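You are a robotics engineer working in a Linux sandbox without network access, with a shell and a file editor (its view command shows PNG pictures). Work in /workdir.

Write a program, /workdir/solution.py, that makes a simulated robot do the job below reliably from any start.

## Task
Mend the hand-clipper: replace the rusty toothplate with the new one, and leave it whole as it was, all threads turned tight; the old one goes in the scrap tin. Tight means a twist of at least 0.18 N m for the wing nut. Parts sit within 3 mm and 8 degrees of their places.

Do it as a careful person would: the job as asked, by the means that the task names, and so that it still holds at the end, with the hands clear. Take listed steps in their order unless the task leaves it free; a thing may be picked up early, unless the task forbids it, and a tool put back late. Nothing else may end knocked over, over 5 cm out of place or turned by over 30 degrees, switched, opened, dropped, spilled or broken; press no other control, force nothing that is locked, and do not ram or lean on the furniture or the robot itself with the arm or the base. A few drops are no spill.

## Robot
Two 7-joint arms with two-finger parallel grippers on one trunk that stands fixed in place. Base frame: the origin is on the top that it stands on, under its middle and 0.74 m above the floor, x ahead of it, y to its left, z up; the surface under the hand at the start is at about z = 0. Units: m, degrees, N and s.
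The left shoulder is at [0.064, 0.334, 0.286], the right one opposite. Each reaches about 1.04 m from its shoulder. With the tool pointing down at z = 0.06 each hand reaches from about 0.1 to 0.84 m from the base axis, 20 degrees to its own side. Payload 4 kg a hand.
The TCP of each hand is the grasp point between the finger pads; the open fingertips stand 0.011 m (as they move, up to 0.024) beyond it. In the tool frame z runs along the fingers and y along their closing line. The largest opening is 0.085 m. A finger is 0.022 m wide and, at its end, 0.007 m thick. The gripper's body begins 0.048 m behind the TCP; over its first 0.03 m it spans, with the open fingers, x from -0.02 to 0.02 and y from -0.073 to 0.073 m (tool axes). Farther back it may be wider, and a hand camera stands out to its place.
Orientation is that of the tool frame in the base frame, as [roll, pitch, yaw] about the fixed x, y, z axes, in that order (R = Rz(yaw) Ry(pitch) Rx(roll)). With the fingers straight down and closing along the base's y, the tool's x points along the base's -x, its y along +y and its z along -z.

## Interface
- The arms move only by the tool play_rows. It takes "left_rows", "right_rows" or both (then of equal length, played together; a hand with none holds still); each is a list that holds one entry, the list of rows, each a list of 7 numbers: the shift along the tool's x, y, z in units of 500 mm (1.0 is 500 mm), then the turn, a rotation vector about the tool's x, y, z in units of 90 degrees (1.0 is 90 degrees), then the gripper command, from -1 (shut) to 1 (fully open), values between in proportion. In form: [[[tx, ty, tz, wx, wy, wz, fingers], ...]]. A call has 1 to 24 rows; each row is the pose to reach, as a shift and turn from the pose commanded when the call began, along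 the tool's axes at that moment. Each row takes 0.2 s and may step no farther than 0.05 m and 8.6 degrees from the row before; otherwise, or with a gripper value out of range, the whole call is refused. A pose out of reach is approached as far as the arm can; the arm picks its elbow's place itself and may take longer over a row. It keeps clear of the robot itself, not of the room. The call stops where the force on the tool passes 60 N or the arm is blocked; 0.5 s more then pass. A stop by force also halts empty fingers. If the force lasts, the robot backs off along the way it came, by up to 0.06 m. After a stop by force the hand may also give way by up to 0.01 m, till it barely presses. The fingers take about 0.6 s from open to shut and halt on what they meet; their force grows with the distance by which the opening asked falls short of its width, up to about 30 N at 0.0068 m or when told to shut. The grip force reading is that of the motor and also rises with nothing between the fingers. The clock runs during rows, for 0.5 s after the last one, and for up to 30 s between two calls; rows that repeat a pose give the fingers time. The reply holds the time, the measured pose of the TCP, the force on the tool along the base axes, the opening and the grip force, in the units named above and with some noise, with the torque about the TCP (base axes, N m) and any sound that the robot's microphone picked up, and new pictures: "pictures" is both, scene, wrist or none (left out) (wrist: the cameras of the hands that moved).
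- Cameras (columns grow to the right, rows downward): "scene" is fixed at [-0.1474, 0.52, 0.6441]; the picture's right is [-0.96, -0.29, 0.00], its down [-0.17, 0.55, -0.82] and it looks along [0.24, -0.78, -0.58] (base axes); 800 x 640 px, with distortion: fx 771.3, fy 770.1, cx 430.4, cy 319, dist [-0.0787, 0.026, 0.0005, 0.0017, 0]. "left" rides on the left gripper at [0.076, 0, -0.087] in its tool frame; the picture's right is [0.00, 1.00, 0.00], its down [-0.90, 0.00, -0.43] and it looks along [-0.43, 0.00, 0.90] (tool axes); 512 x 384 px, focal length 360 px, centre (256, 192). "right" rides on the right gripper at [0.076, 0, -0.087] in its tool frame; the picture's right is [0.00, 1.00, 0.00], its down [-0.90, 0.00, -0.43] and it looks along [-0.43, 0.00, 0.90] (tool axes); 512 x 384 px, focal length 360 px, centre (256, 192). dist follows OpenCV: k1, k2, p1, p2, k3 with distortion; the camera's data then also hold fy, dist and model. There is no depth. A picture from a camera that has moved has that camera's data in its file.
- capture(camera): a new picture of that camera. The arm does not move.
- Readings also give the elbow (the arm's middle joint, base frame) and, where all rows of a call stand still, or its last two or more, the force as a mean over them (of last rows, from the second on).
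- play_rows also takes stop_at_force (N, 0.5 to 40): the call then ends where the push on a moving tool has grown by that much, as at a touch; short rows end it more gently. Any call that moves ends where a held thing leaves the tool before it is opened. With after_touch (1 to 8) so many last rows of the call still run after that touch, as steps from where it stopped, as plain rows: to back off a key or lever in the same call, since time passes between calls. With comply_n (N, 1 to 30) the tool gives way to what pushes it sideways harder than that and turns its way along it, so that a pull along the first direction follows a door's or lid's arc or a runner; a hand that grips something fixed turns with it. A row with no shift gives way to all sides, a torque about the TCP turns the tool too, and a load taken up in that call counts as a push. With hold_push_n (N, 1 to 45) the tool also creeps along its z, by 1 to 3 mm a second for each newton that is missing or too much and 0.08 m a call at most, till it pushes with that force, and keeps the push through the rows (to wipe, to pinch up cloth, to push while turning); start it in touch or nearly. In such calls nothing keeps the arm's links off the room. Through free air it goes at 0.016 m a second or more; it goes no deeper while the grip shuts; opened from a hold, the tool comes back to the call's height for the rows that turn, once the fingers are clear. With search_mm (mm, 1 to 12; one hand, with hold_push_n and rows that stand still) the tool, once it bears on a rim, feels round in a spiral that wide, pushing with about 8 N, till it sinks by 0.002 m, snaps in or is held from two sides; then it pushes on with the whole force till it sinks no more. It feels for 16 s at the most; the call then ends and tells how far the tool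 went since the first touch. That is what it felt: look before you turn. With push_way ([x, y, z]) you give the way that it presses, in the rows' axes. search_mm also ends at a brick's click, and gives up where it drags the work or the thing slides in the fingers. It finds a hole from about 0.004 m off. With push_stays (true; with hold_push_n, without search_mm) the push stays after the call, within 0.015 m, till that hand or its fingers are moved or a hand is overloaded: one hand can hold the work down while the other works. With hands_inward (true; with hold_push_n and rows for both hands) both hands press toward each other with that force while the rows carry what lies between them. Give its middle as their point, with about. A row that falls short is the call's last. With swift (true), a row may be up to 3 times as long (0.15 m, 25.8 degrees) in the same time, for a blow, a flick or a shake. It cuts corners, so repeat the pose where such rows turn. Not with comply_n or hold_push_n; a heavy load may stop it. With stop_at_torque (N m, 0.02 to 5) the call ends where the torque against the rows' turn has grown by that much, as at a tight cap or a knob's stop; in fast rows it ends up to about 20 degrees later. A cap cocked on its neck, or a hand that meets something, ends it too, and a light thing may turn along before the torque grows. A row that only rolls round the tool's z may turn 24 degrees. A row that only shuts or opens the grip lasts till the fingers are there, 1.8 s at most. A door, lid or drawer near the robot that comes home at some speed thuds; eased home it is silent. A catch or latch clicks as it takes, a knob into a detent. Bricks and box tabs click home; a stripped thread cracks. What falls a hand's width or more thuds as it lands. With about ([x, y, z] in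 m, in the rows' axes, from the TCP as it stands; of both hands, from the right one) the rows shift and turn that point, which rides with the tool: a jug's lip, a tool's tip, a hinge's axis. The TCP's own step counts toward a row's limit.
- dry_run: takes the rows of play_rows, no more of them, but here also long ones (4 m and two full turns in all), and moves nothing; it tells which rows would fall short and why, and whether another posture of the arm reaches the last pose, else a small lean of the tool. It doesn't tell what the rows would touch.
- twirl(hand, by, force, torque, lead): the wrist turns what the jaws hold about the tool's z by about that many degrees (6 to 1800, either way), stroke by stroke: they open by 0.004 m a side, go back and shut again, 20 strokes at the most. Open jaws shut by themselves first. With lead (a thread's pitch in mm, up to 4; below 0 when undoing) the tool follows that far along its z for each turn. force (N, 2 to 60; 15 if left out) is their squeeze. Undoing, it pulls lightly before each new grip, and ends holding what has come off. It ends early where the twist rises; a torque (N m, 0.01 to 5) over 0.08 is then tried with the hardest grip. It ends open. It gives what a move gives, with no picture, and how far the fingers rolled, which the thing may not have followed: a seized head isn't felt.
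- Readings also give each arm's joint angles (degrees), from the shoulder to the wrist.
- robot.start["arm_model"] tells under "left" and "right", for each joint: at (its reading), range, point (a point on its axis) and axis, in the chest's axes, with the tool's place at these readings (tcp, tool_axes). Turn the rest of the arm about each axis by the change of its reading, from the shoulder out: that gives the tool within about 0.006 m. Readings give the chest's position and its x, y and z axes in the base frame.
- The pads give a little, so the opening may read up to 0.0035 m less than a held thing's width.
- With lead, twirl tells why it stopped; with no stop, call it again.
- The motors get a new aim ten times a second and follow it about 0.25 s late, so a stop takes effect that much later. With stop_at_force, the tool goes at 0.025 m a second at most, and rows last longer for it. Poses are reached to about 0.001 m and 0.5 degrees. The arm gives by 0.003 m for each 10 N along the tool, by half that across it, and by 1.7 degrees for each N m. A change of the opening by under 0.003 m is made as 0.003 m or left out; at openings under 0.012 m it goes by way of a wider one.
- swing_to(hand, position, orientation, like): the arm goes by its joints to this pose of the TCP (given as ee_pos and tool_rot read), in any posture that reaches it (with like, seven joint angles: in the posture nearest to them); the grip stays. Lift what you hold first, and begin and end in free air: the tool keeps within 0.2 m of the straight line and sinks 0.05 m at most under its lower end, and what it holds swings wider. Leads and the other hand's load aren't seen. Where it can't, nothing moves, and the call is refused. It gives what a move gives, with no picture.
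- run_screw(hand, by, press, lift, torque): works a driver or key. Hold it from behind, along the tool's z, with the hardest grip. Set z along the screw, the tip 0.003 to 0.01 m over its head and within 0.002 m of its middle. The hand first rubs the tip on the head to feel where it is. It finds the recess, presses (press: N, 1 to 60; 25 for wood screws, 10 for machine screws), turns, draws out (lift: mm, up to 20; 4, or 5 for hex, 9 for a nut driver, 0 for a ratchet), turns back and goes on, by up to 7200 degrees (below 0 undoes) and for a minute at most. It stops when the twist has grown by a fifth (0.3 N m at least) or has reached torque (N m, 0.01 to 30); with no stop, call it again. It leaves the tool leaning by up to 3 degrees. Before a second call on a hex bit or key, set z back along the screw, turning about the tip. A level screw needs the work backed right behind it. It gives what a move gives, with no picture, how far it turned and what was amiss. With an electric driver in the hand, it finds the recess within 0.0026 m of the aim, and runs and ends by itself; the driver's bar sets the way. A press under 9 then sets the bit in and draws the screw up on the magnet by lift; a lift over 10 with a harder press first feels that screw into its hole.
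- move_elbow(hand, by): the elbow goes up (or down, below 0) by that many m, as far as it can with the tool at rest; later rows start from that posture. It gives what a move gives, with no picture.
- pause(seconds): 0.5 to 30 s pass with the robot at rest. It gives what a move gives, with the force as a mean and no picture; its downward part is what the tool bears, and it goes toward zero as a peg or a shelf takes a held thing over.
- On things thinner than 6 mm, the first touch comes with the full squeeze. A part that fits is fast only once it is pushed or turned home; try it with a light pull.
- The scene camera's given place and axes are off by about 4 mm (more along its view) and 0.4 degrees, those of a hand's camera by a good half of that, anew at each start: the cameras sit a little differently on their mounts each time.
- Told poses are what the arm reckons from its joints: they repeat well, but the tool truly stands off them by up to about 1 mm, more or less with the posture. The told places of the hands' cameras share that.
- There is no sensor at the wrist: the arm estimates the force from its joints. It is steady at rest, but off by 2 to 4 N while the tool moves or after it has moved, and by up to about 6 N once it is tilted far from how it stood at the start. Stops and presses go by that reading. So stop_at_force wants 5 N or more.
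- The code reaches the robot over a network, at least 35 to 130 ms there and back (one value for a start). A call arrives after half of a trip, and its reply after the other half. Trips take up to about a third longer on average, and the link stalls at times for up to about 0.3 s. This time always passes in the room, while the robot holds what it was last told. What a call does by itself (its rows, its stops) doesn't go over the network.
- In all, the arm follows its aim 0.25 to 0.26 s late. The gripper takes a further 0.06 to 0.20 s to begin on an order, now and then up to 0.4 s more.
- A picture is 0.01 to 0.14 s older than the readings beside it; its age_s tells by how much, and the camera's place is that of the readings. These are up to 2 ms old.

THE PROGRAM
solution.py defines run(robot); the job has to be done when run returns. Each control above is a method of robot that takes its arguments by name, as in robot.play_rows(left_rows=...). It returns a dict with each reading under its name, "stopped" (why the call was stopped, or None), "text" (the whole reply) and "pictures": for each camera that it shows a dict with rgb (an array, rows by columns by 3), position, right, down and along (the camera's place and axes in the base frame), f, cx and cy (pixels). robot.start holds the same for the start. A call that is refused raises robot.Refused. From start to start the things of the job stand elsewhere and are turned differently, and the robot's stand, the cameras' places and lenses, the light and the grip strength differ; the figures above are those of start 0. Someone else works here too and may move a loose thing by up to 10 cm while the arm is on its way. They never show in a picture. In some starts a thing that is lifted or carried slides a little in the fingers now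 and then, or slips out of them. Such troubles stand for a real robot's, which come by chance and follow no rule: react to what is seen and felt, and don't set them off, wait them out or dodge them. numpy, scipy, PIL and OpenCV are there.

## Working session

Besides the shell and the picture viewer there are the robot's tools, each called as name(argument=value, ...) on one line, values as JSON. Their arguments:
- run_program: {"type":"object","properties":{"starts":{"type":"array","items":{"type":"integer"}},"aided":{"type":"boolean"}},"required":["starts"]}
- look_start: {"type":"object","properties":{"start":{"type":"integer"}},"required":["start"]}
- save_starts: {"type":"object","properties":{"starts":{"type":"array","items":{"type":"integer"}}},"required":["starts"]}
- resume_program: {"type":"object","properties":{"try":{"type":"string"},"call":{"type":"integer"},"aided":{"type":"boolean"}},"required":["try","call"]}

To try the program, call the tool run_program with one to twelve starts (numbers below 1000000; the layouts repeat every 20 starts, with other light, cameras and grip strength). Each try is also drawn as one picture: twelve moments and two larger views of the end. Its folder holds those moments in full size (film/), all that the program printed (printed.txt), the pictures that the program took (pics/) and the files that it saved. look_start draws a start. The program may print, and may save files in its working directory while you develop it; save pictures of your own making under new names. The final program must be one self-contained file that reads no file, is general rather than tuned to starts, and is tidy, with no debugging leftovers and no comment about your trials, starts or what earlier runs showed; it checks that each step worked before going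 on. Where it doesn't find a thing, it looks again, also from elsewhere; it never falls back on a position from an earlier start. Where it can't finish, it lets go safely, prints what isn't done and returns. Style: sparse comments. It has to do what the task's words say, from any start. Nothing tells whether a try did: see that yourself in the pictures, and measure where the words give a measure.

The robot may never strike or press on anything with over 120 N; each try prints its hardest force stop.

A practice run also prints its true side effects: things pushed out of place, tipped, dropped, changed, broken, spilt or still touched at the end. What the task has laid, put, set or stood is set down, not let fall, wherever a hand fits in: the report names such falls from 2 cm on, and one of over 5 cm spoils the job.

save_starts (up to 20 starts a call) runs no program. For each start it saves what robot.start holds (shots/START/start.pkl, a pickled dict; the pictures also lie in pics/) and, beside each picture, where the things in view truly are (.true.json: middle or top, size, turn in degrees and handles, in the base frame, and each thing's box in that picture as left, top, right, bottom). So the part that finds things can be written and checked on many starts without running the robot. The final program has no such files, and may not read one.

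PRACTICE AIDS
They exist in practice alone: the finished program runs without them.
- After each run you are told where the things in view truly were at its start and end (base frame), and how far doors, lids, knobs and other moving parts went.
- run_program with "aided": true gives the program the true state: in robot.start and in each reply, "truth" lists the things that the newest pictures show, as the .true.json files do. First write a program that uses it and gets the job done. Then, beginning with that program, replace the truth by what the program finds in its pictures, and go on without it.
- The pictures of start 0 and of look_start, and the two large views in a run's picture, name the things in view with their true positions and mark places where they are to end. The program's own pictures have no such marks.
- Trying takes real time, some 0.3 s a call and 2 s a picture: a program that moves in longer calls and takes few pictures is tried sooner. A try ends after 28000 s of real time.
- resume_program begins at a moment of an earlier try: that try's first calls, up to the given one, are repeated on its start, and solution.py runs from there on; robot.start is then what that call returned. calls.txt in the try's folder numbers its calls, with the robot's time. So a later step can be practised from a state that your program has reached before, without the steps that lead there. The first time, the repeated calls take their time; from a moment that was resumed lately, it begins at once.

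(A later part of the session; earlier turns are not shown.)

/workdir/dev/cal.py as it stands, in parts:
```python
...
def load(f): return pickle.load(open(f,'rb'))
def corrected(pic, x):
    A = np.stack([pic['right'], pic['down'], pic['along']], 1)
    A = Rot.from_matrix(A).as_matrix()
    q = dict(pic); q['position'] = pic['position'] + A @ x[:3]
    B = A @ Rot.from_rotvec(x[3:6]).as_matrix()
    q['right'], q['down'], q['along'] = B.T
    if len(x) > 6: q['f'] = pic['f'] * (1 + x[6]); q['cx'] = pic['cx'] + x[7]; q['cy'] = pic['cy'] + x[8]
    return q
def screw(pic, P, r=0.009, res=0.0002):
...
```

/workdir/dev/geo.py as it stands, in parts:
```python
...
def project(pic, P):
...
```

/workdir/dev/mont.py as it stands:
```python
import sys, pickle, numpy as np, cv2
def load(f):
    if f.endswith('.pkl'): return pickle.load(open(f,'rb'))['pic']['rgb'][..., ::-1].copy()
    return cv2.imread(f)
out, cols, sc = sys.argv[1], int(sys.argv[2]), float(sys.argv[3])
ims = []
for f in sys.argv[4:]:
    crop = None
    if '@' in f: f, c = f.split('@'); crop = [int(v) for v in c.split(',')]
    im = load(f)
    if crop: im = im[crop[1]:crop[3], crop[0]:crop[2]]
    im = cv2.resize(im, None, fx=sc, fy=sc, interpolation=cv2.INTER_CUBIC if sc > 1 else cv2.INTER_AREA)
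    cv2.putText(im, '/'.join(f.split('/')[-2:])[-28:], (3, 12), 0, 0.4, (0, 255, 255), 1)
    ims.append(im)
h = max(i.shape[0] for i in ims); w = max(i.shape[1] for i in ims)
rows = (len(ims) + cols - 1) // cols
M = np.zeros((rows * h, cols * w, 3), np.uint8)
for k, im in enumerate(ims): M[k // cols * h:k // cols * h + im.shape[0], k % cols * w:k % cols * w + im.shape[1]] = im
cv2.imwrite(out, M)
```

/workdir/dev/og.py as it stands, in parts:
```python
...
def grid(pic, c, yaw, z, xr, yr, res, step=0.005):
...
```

View /tmp/m1.png

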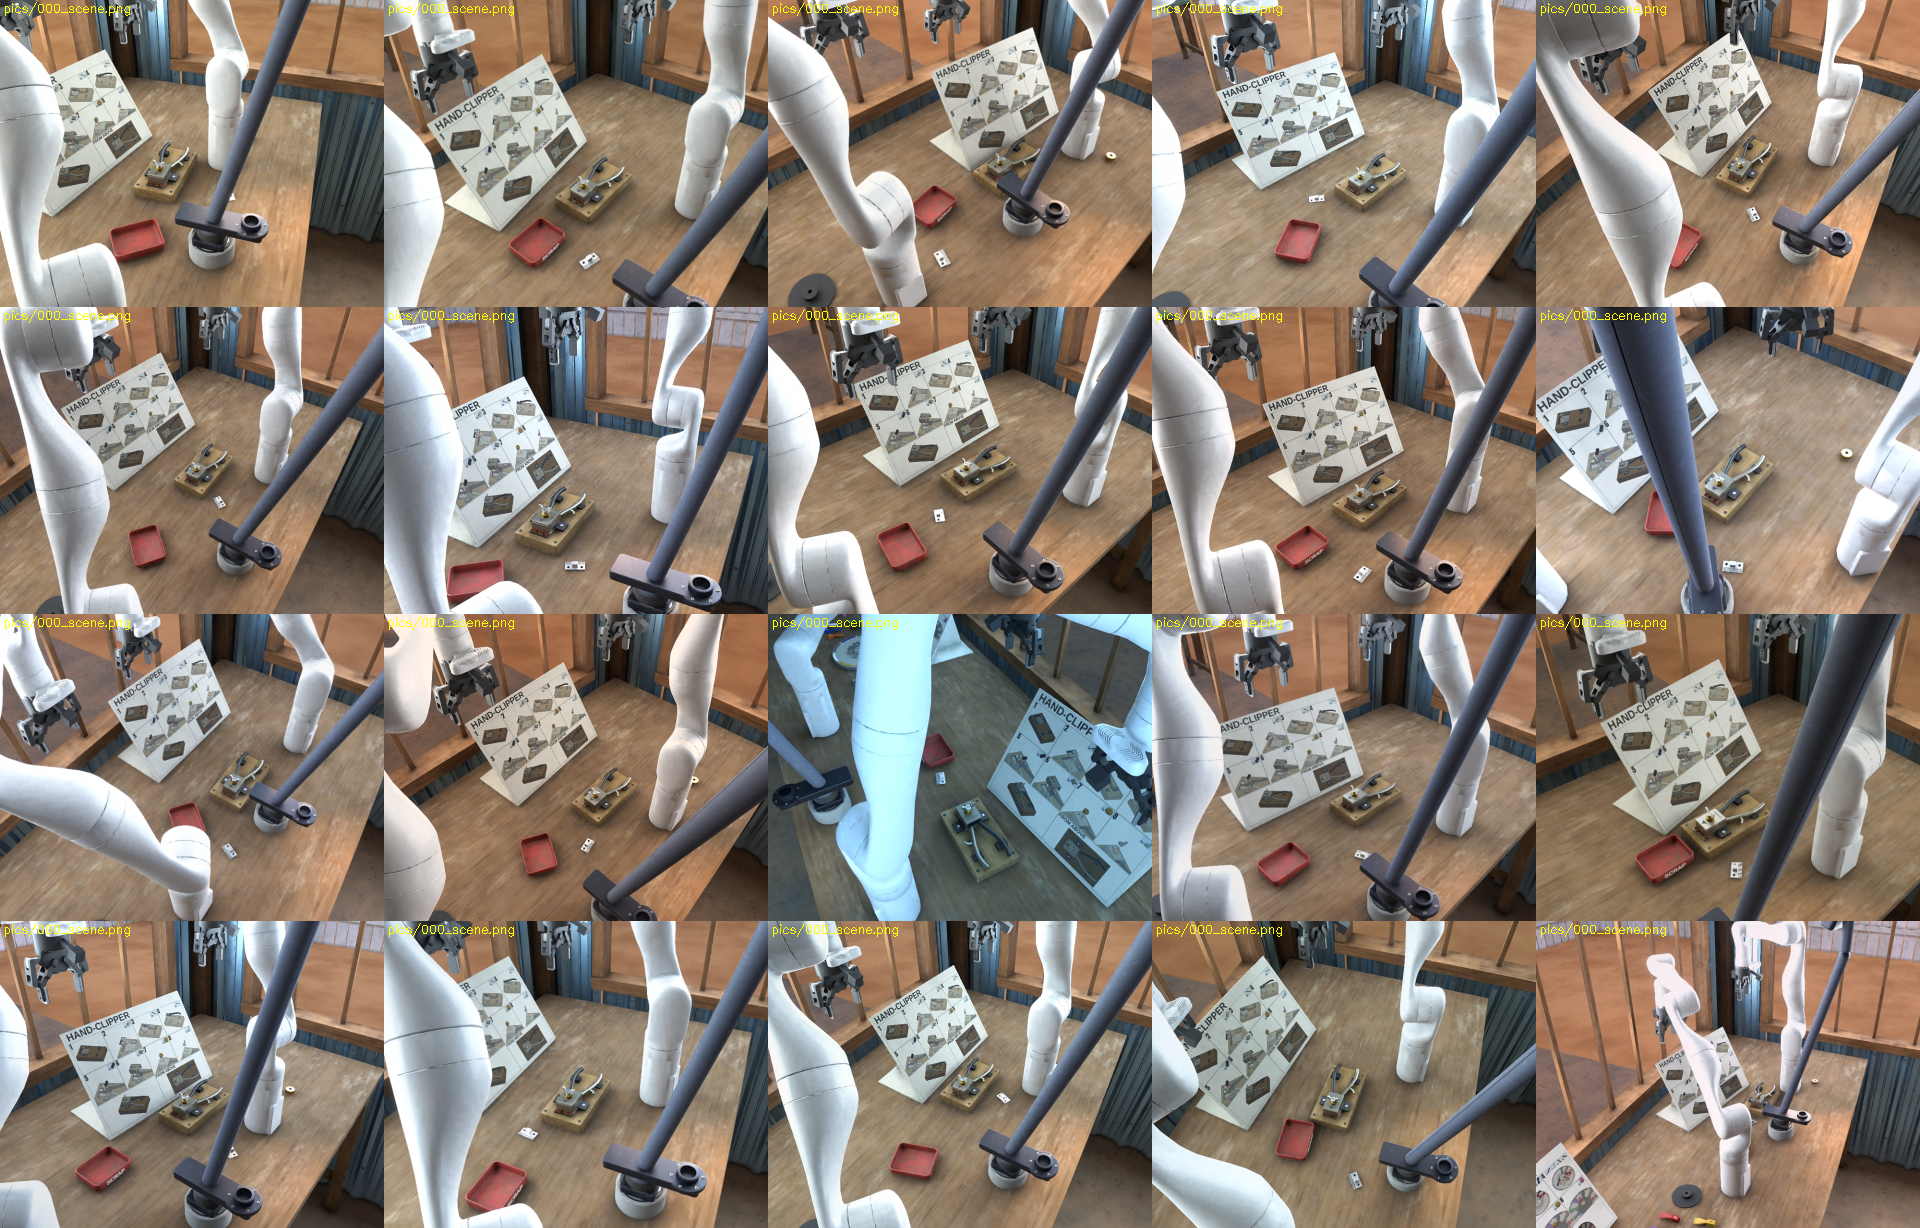

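```bash
cd /workdir/runs/009_start5; python ../../dev/mont.py /tmp/m1.png 4 1.7 $(for n in lever0 lever1 lever2 lever3 lever4 lever5 handle0 handle1 handle2 handle3 handle4 handle5; do echo $n.pkl@120,60,400,320; done)
```

```text
(no output)
```

View /tmp/m1.png

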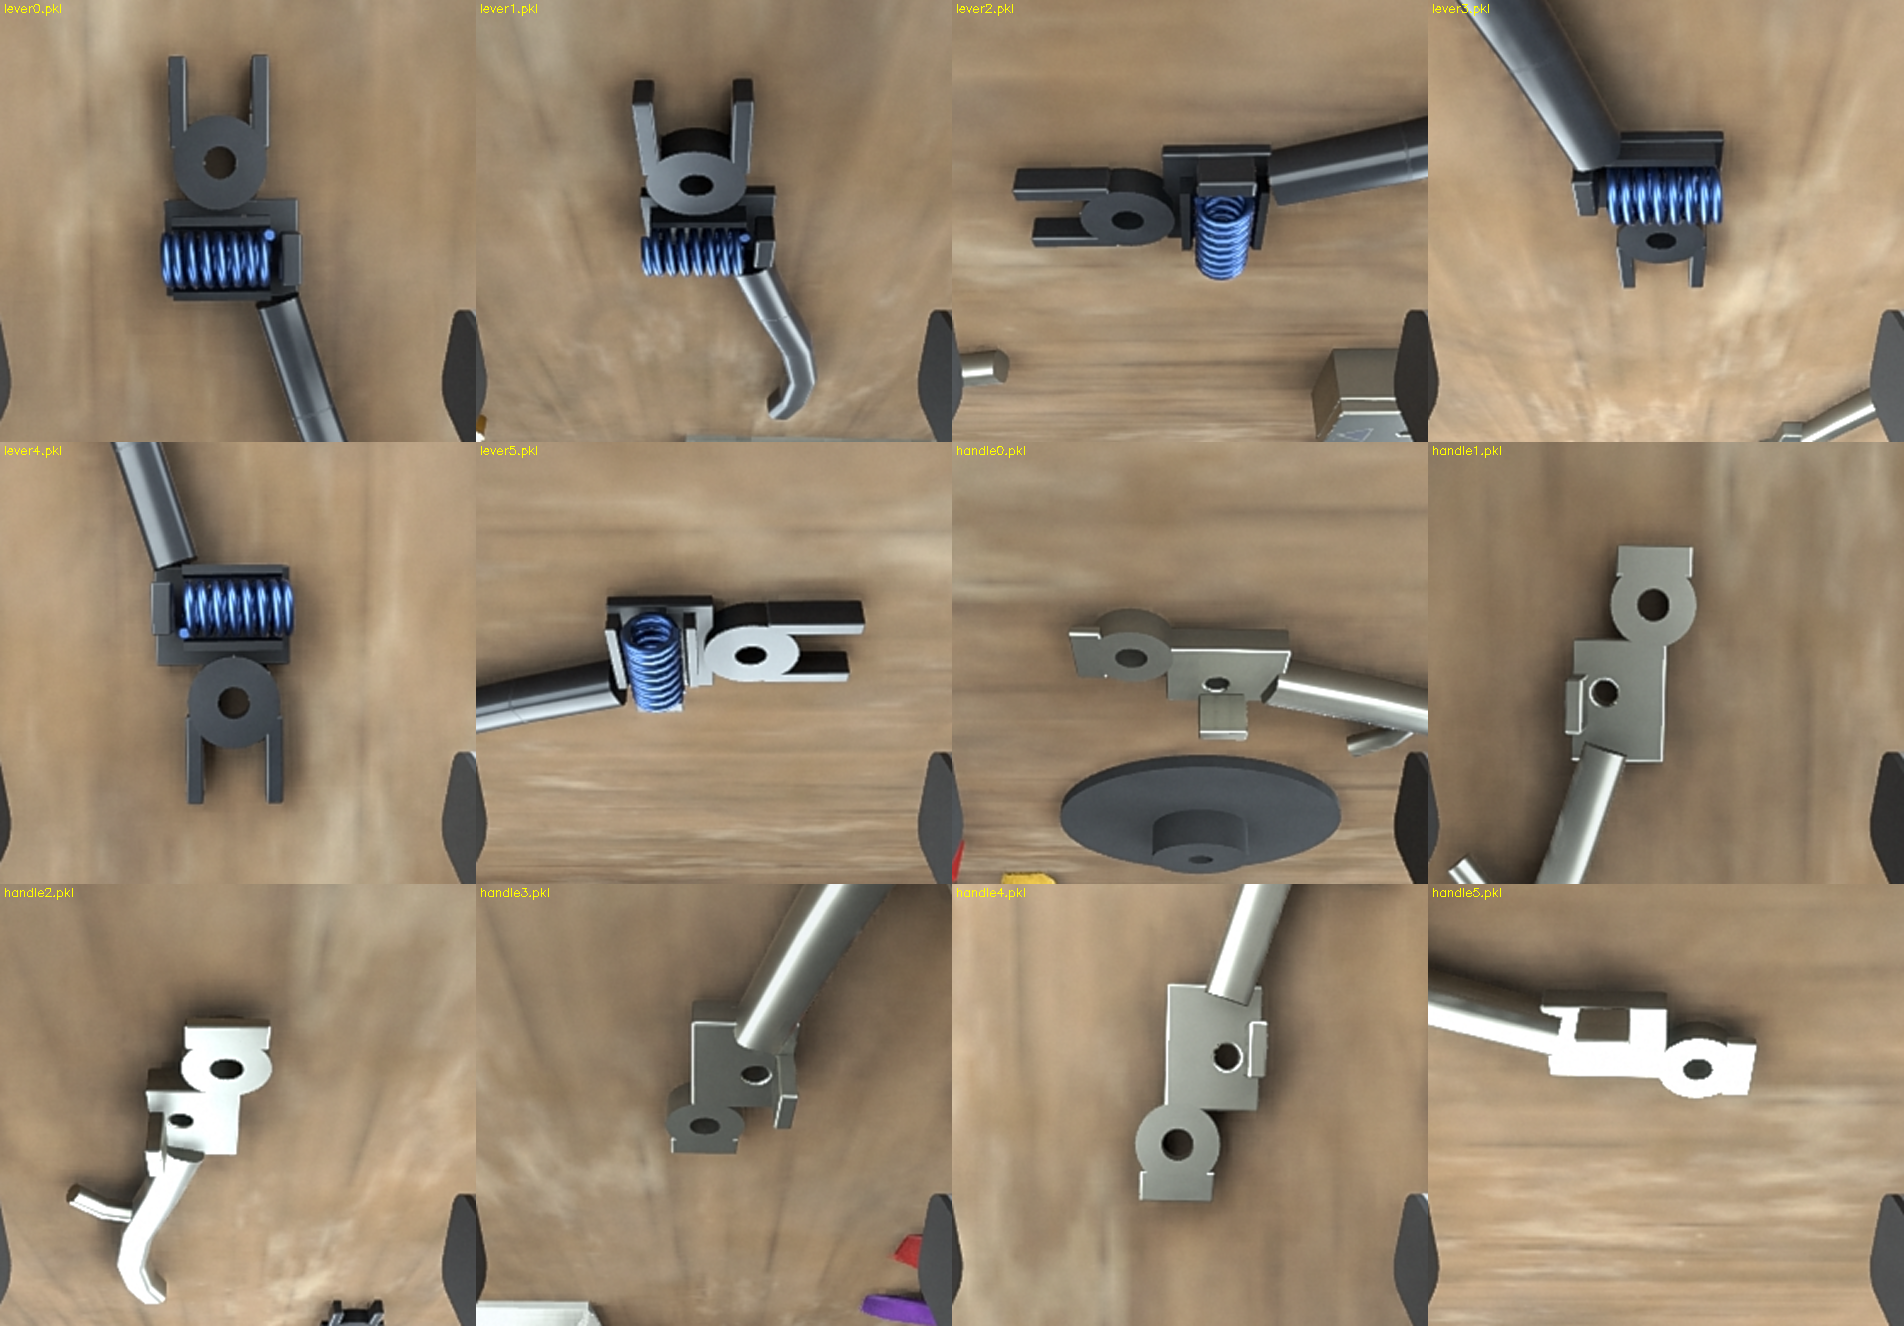

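```bash
cd /workdir/runs/009_start5; python ../../dev/mont.py /tmp/m1.png 5 2.3 $(for n in nut0 nut1 nut2 nut3 nut4 new0 new1 new2 new3 new4; do echo $n.pkl@176,122,336,262; done);  python ../../dev/mont.py /tmp/m2.png 4 1.6 $(for n in cover0 cover1 cover2 cover3 base0 base1 base2 base5; do echo $n.pkl@110,70,400,320; done)
```

```text
(no output)
```

View /tmp/m1.png

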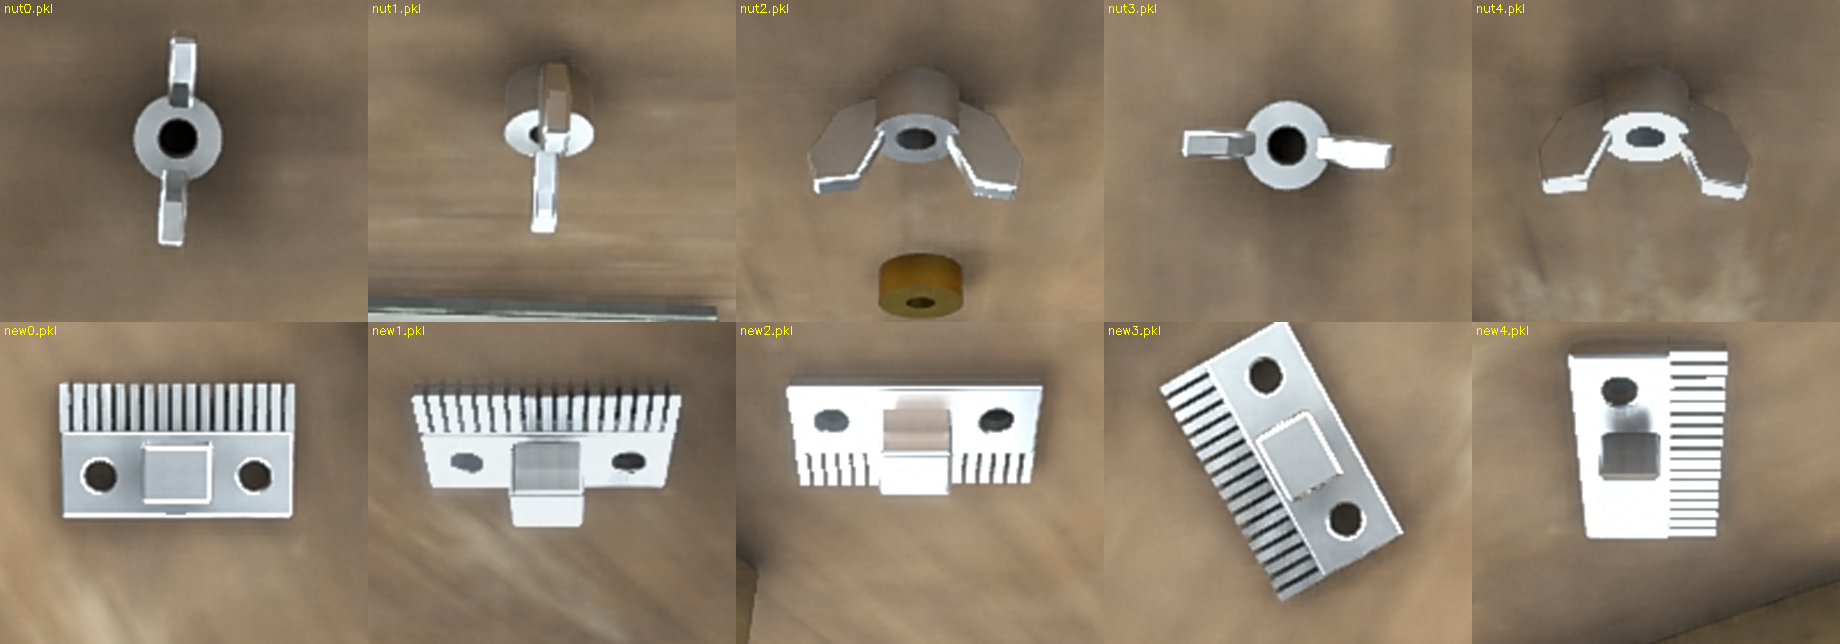

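View /tmp/m2.png

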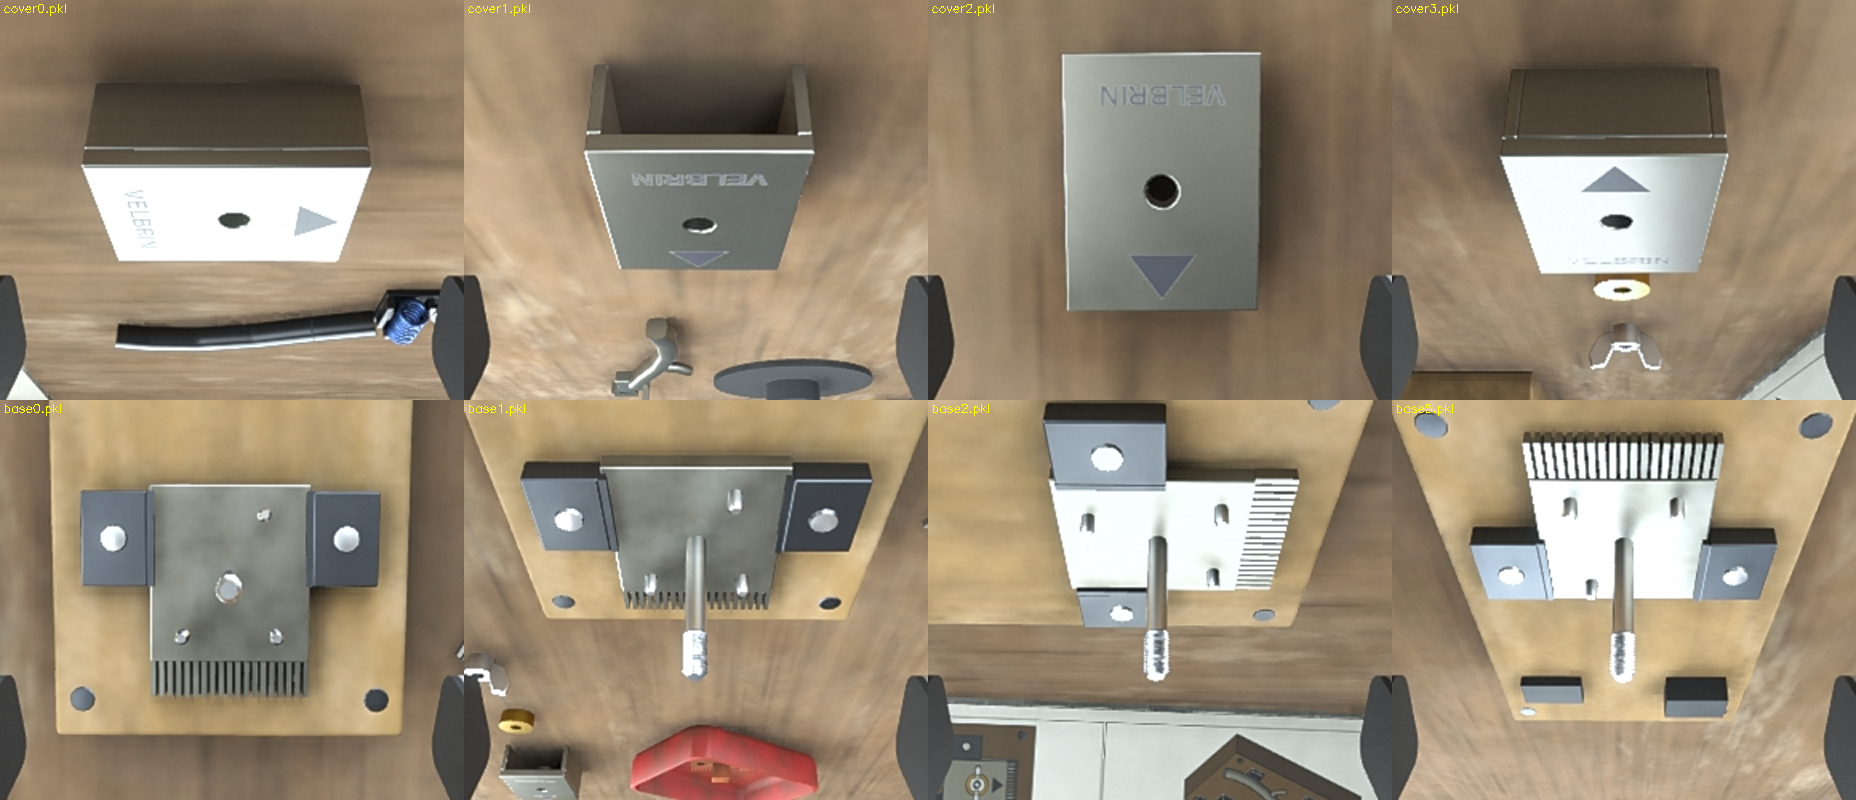

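```bash
mkdir -p /workdir/src; cd /workdir/dev; cat > cal5.py <<'EOF'
from og import *
fs = sorted(glob.glob('../runs/007_start5/*.pkl') + glob.glob('../runs/009_start5/base*.pkl') + glob.glob('../runs/008_start5/new*.pkl'))
S = np.array([[-.046, .038, .03], [.046, .038, .03], [-.046, -.132, .03], [.046, -.132, .03]]) + [0.24, -0.165, 0]
x0 = np.zeros(6)
for it in range(2):
    obs = []
    for f in fs:
        pic = load(f)['pic']
        for k in range(4):
            o = screw(corrected(pic, x0), S[k])
            if o is not None: obs.append((pic, k, o[0], f, o[1]))
    def res(x):
        P = np.c_[x[6:].reshape(4, 2), np.full(4, 0.0303)]
        return np.concatenate([project(corrected(pic, x[:6]), P[k]) - uv for pic, k, uv, f, r in obs])
    r = least_squares(res, np.r_[x0, S[:, :2].ravel()], loss='soft_l1', f_scale=0.5, x_scale='jac')
    x0 = r.x[:6]; print(len(obs), x0.round(5), ((r.x[6:].reshape(4, 2) - [0.24, -0.165]) * 1000).round(2), np.sqrt(np.mean(r.fun ** 2)))
np.save('cal5.npy', x0)
Q = lambda f: corrected(load('/workdir/runs/009_start5/' + f + '.pkl')['pic'], x0)
a = grid(Q('leverall0'), (0.454, 0.208), 91, 0.005, (-0.145, 0.03), (-0.045, 0.02), 0.0001)
b = grid(Q('handleall2'), (0.3965, 0.397), 89, 0.005, (-0.15, 0.025), (-0.015, 0.05), 0.0001)
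cv2.imwrite('/tmp/m1.png', np.vstack([a[:, :1750], b[:, :1750]]))
EOF
python cal5.py; python - <<'EOF'
import json,glob
for i in range(20):
    T={}
    for f in glob.glob(f'/workdir/shots/{i}/pics/*.true.json'):
        for t in json.load(open(f))['things']: T.setdefault(t['name'],t)
    g=lambda n:(T[n].get('centre') or T[n].get('top'))[:2]+[T[n]['yaw']] if n in T else None
    print(i,g('brass washer') or g('head cover'),g('new toothplate'),g('scrap tin'),g('clipper leaflet'),{tuple(T[n]['size']) for n in ('finger lever','wing nut','head cover') if n in T}.__len__(), [T[n]['size'] for n in ('finger lever',) if n in T])
EOF
```

```text
77 [ 0.0008   0.00262  0.00212 -0.00289  0.00198 -0.00235] [[ -45.75   38.36]
 [  46.23   38.46]
 [ -45.79 -131.56]
 [  46.28 -131.47]] 0.36285788576053546
79 [ 0.00079  0.00261  0.00213 -0.00299  0.00206 -0.00254] [[ -45.76   38.35]
 [  46.22   38.46]
 [ -45.77 -131.56]
 [  46.23 -131.52]] 0.37167039577161465
0 [0.19, -0.165, 0.0] [0.013, -0.177, 26.0] [0.165, 0.03, 38.0] [0.451, -0.205, -101.0] 3 [[0.051, 0.162, 0.01]]
1 [0.29, -0.165, 0.0] [0.169, -0.034, 75.0] [0.292, 0.005, -91.0] [0.515, -0.161, -82.0] 3 [[0.051, 0.162, 0.01]]
2 [0.14, -0.065, 0.0] [0.06, 0.218, 164.0] [0.189, 0.138, -82.0] [0.308, -0.239, -91.0] 3 [[0.051, 0.162, 0.01]]
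3 [0.29, -0.215, 0.0] [0.363, -0.113, -128.0] [0.279, 0.019, 121.0] [0.591, -0.24, -94.0] 3 [[0.051, 0.162, 0.01]]
4 [0.24, -0.115, 0.0] [0.148, -0.025, -39.0] [0.27, 0.155, -90.0] [0.425, -0.278, -93.0] 3 [[0.051, 0.162, 0.01]]
5 [0.24, -0.165, 0.0] [0.134, -0.136, -31.0] [0.221, 0.109, 144.0] [0.524, -0.203, -94.0] 3 [[0.051, 0.162, 0.01]]
6 [0.29, -0.115, 0.0] [0.185, -0.056, -154.0] [0.338, 0.079, 38.0] [0.499, -0.223, -91.0] 3 [[0.051, 0.162, 0.01]]
7 [0.29, -0.115, 0.0] [0.246, 0.014, 151.0] [0.22, 0.144, -9.0] [0.516, -0.17, -86.0] 3 [[0.051, 0.162, 0.01]]
8 [0.24, -0.115, 0.0] [0.094, 0.042, 97.0] [0.252, 0.082, -92.0] [0.445, -0.246, -96.0] 3 [[0.051, 0.162, 0.01]]
9 [0.251, -0.053, 45.0] [0.072, -0.059, 75.0] [0.221, 0.072, -10.0] [0.462, 0.129, -42.0] 3 [[0.051, 0.162, 0.01]]
10 [0.14, -0.015, 0.0] [0.049, 0.158, -25.0] [0.198, 0.152, -37.0] [0.445, -0.133, -93.0] 3 [[0.051, 0.162, 0.01]]
11 [0.24, -0.215, 0.0] [0.168, -0.099, 103.0] [0.248, 0.017, 151.0] [0.536, -0.256, -86.0] 3 [[0.051, 0.162, 0.01]]
12 [0.29, -0.215, 0.0] [0.294, -0.041, 70.0] [0.32, 0.055, -90.0] [0.516, -0.324, -82.0] 3 [[0.051, 0.162, 0.01]]
13 [0.29, -0.165, 0.0] [0.148, -0.063, -156.0] [0.258, 0.106, 92.0] [0.51, -0.105, -94.0] 3 [[0.051, 0.162, 0.01]]
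14 [0.29, -0.165, 0.0] [0.175, -0.148, 138.0] [0.296, -0.04, -89.0] [0.512, -0.259, -75.0] 3 [[0.051, 0.162, 0.01]]
15 [0.24, -0.215, 0.0] [0.065, -0.181, -29.0] [0.27, 0.055, -90.0] [0.421, -0.243, -94.0] 3 [[0.051, 0.162, 0.01]]
16 [0.24, -0.165, 0.0] [0.301, -0.064, -4.0] [0.27, 0.105, -90.0] [0.546, -0.275, -90.0] 3 [[0.051, 0.162, 0.01]]
17 [0.24, -0.165, 0.0] [0.127, -0.225, 157.0] [0.22, 0.104, 20.0] [0.429, -0.283, -90.0] 3 [[0.051, 0.162, 0.01]]
18 [0.24, -0.115, 0.0] [0.122, 0.06, -51.0] [0.312, 0.003, -83.0] [0.53, -0.204, -96.0] 3 [[0.051, 0.162, 0.01]]
19 [0.14, -0.115, 0.0] [0.129, -0.015, 58.0] None [0.386, -0.095, -104.0] 3 [[0.051, 0.162, 0.01]]
```

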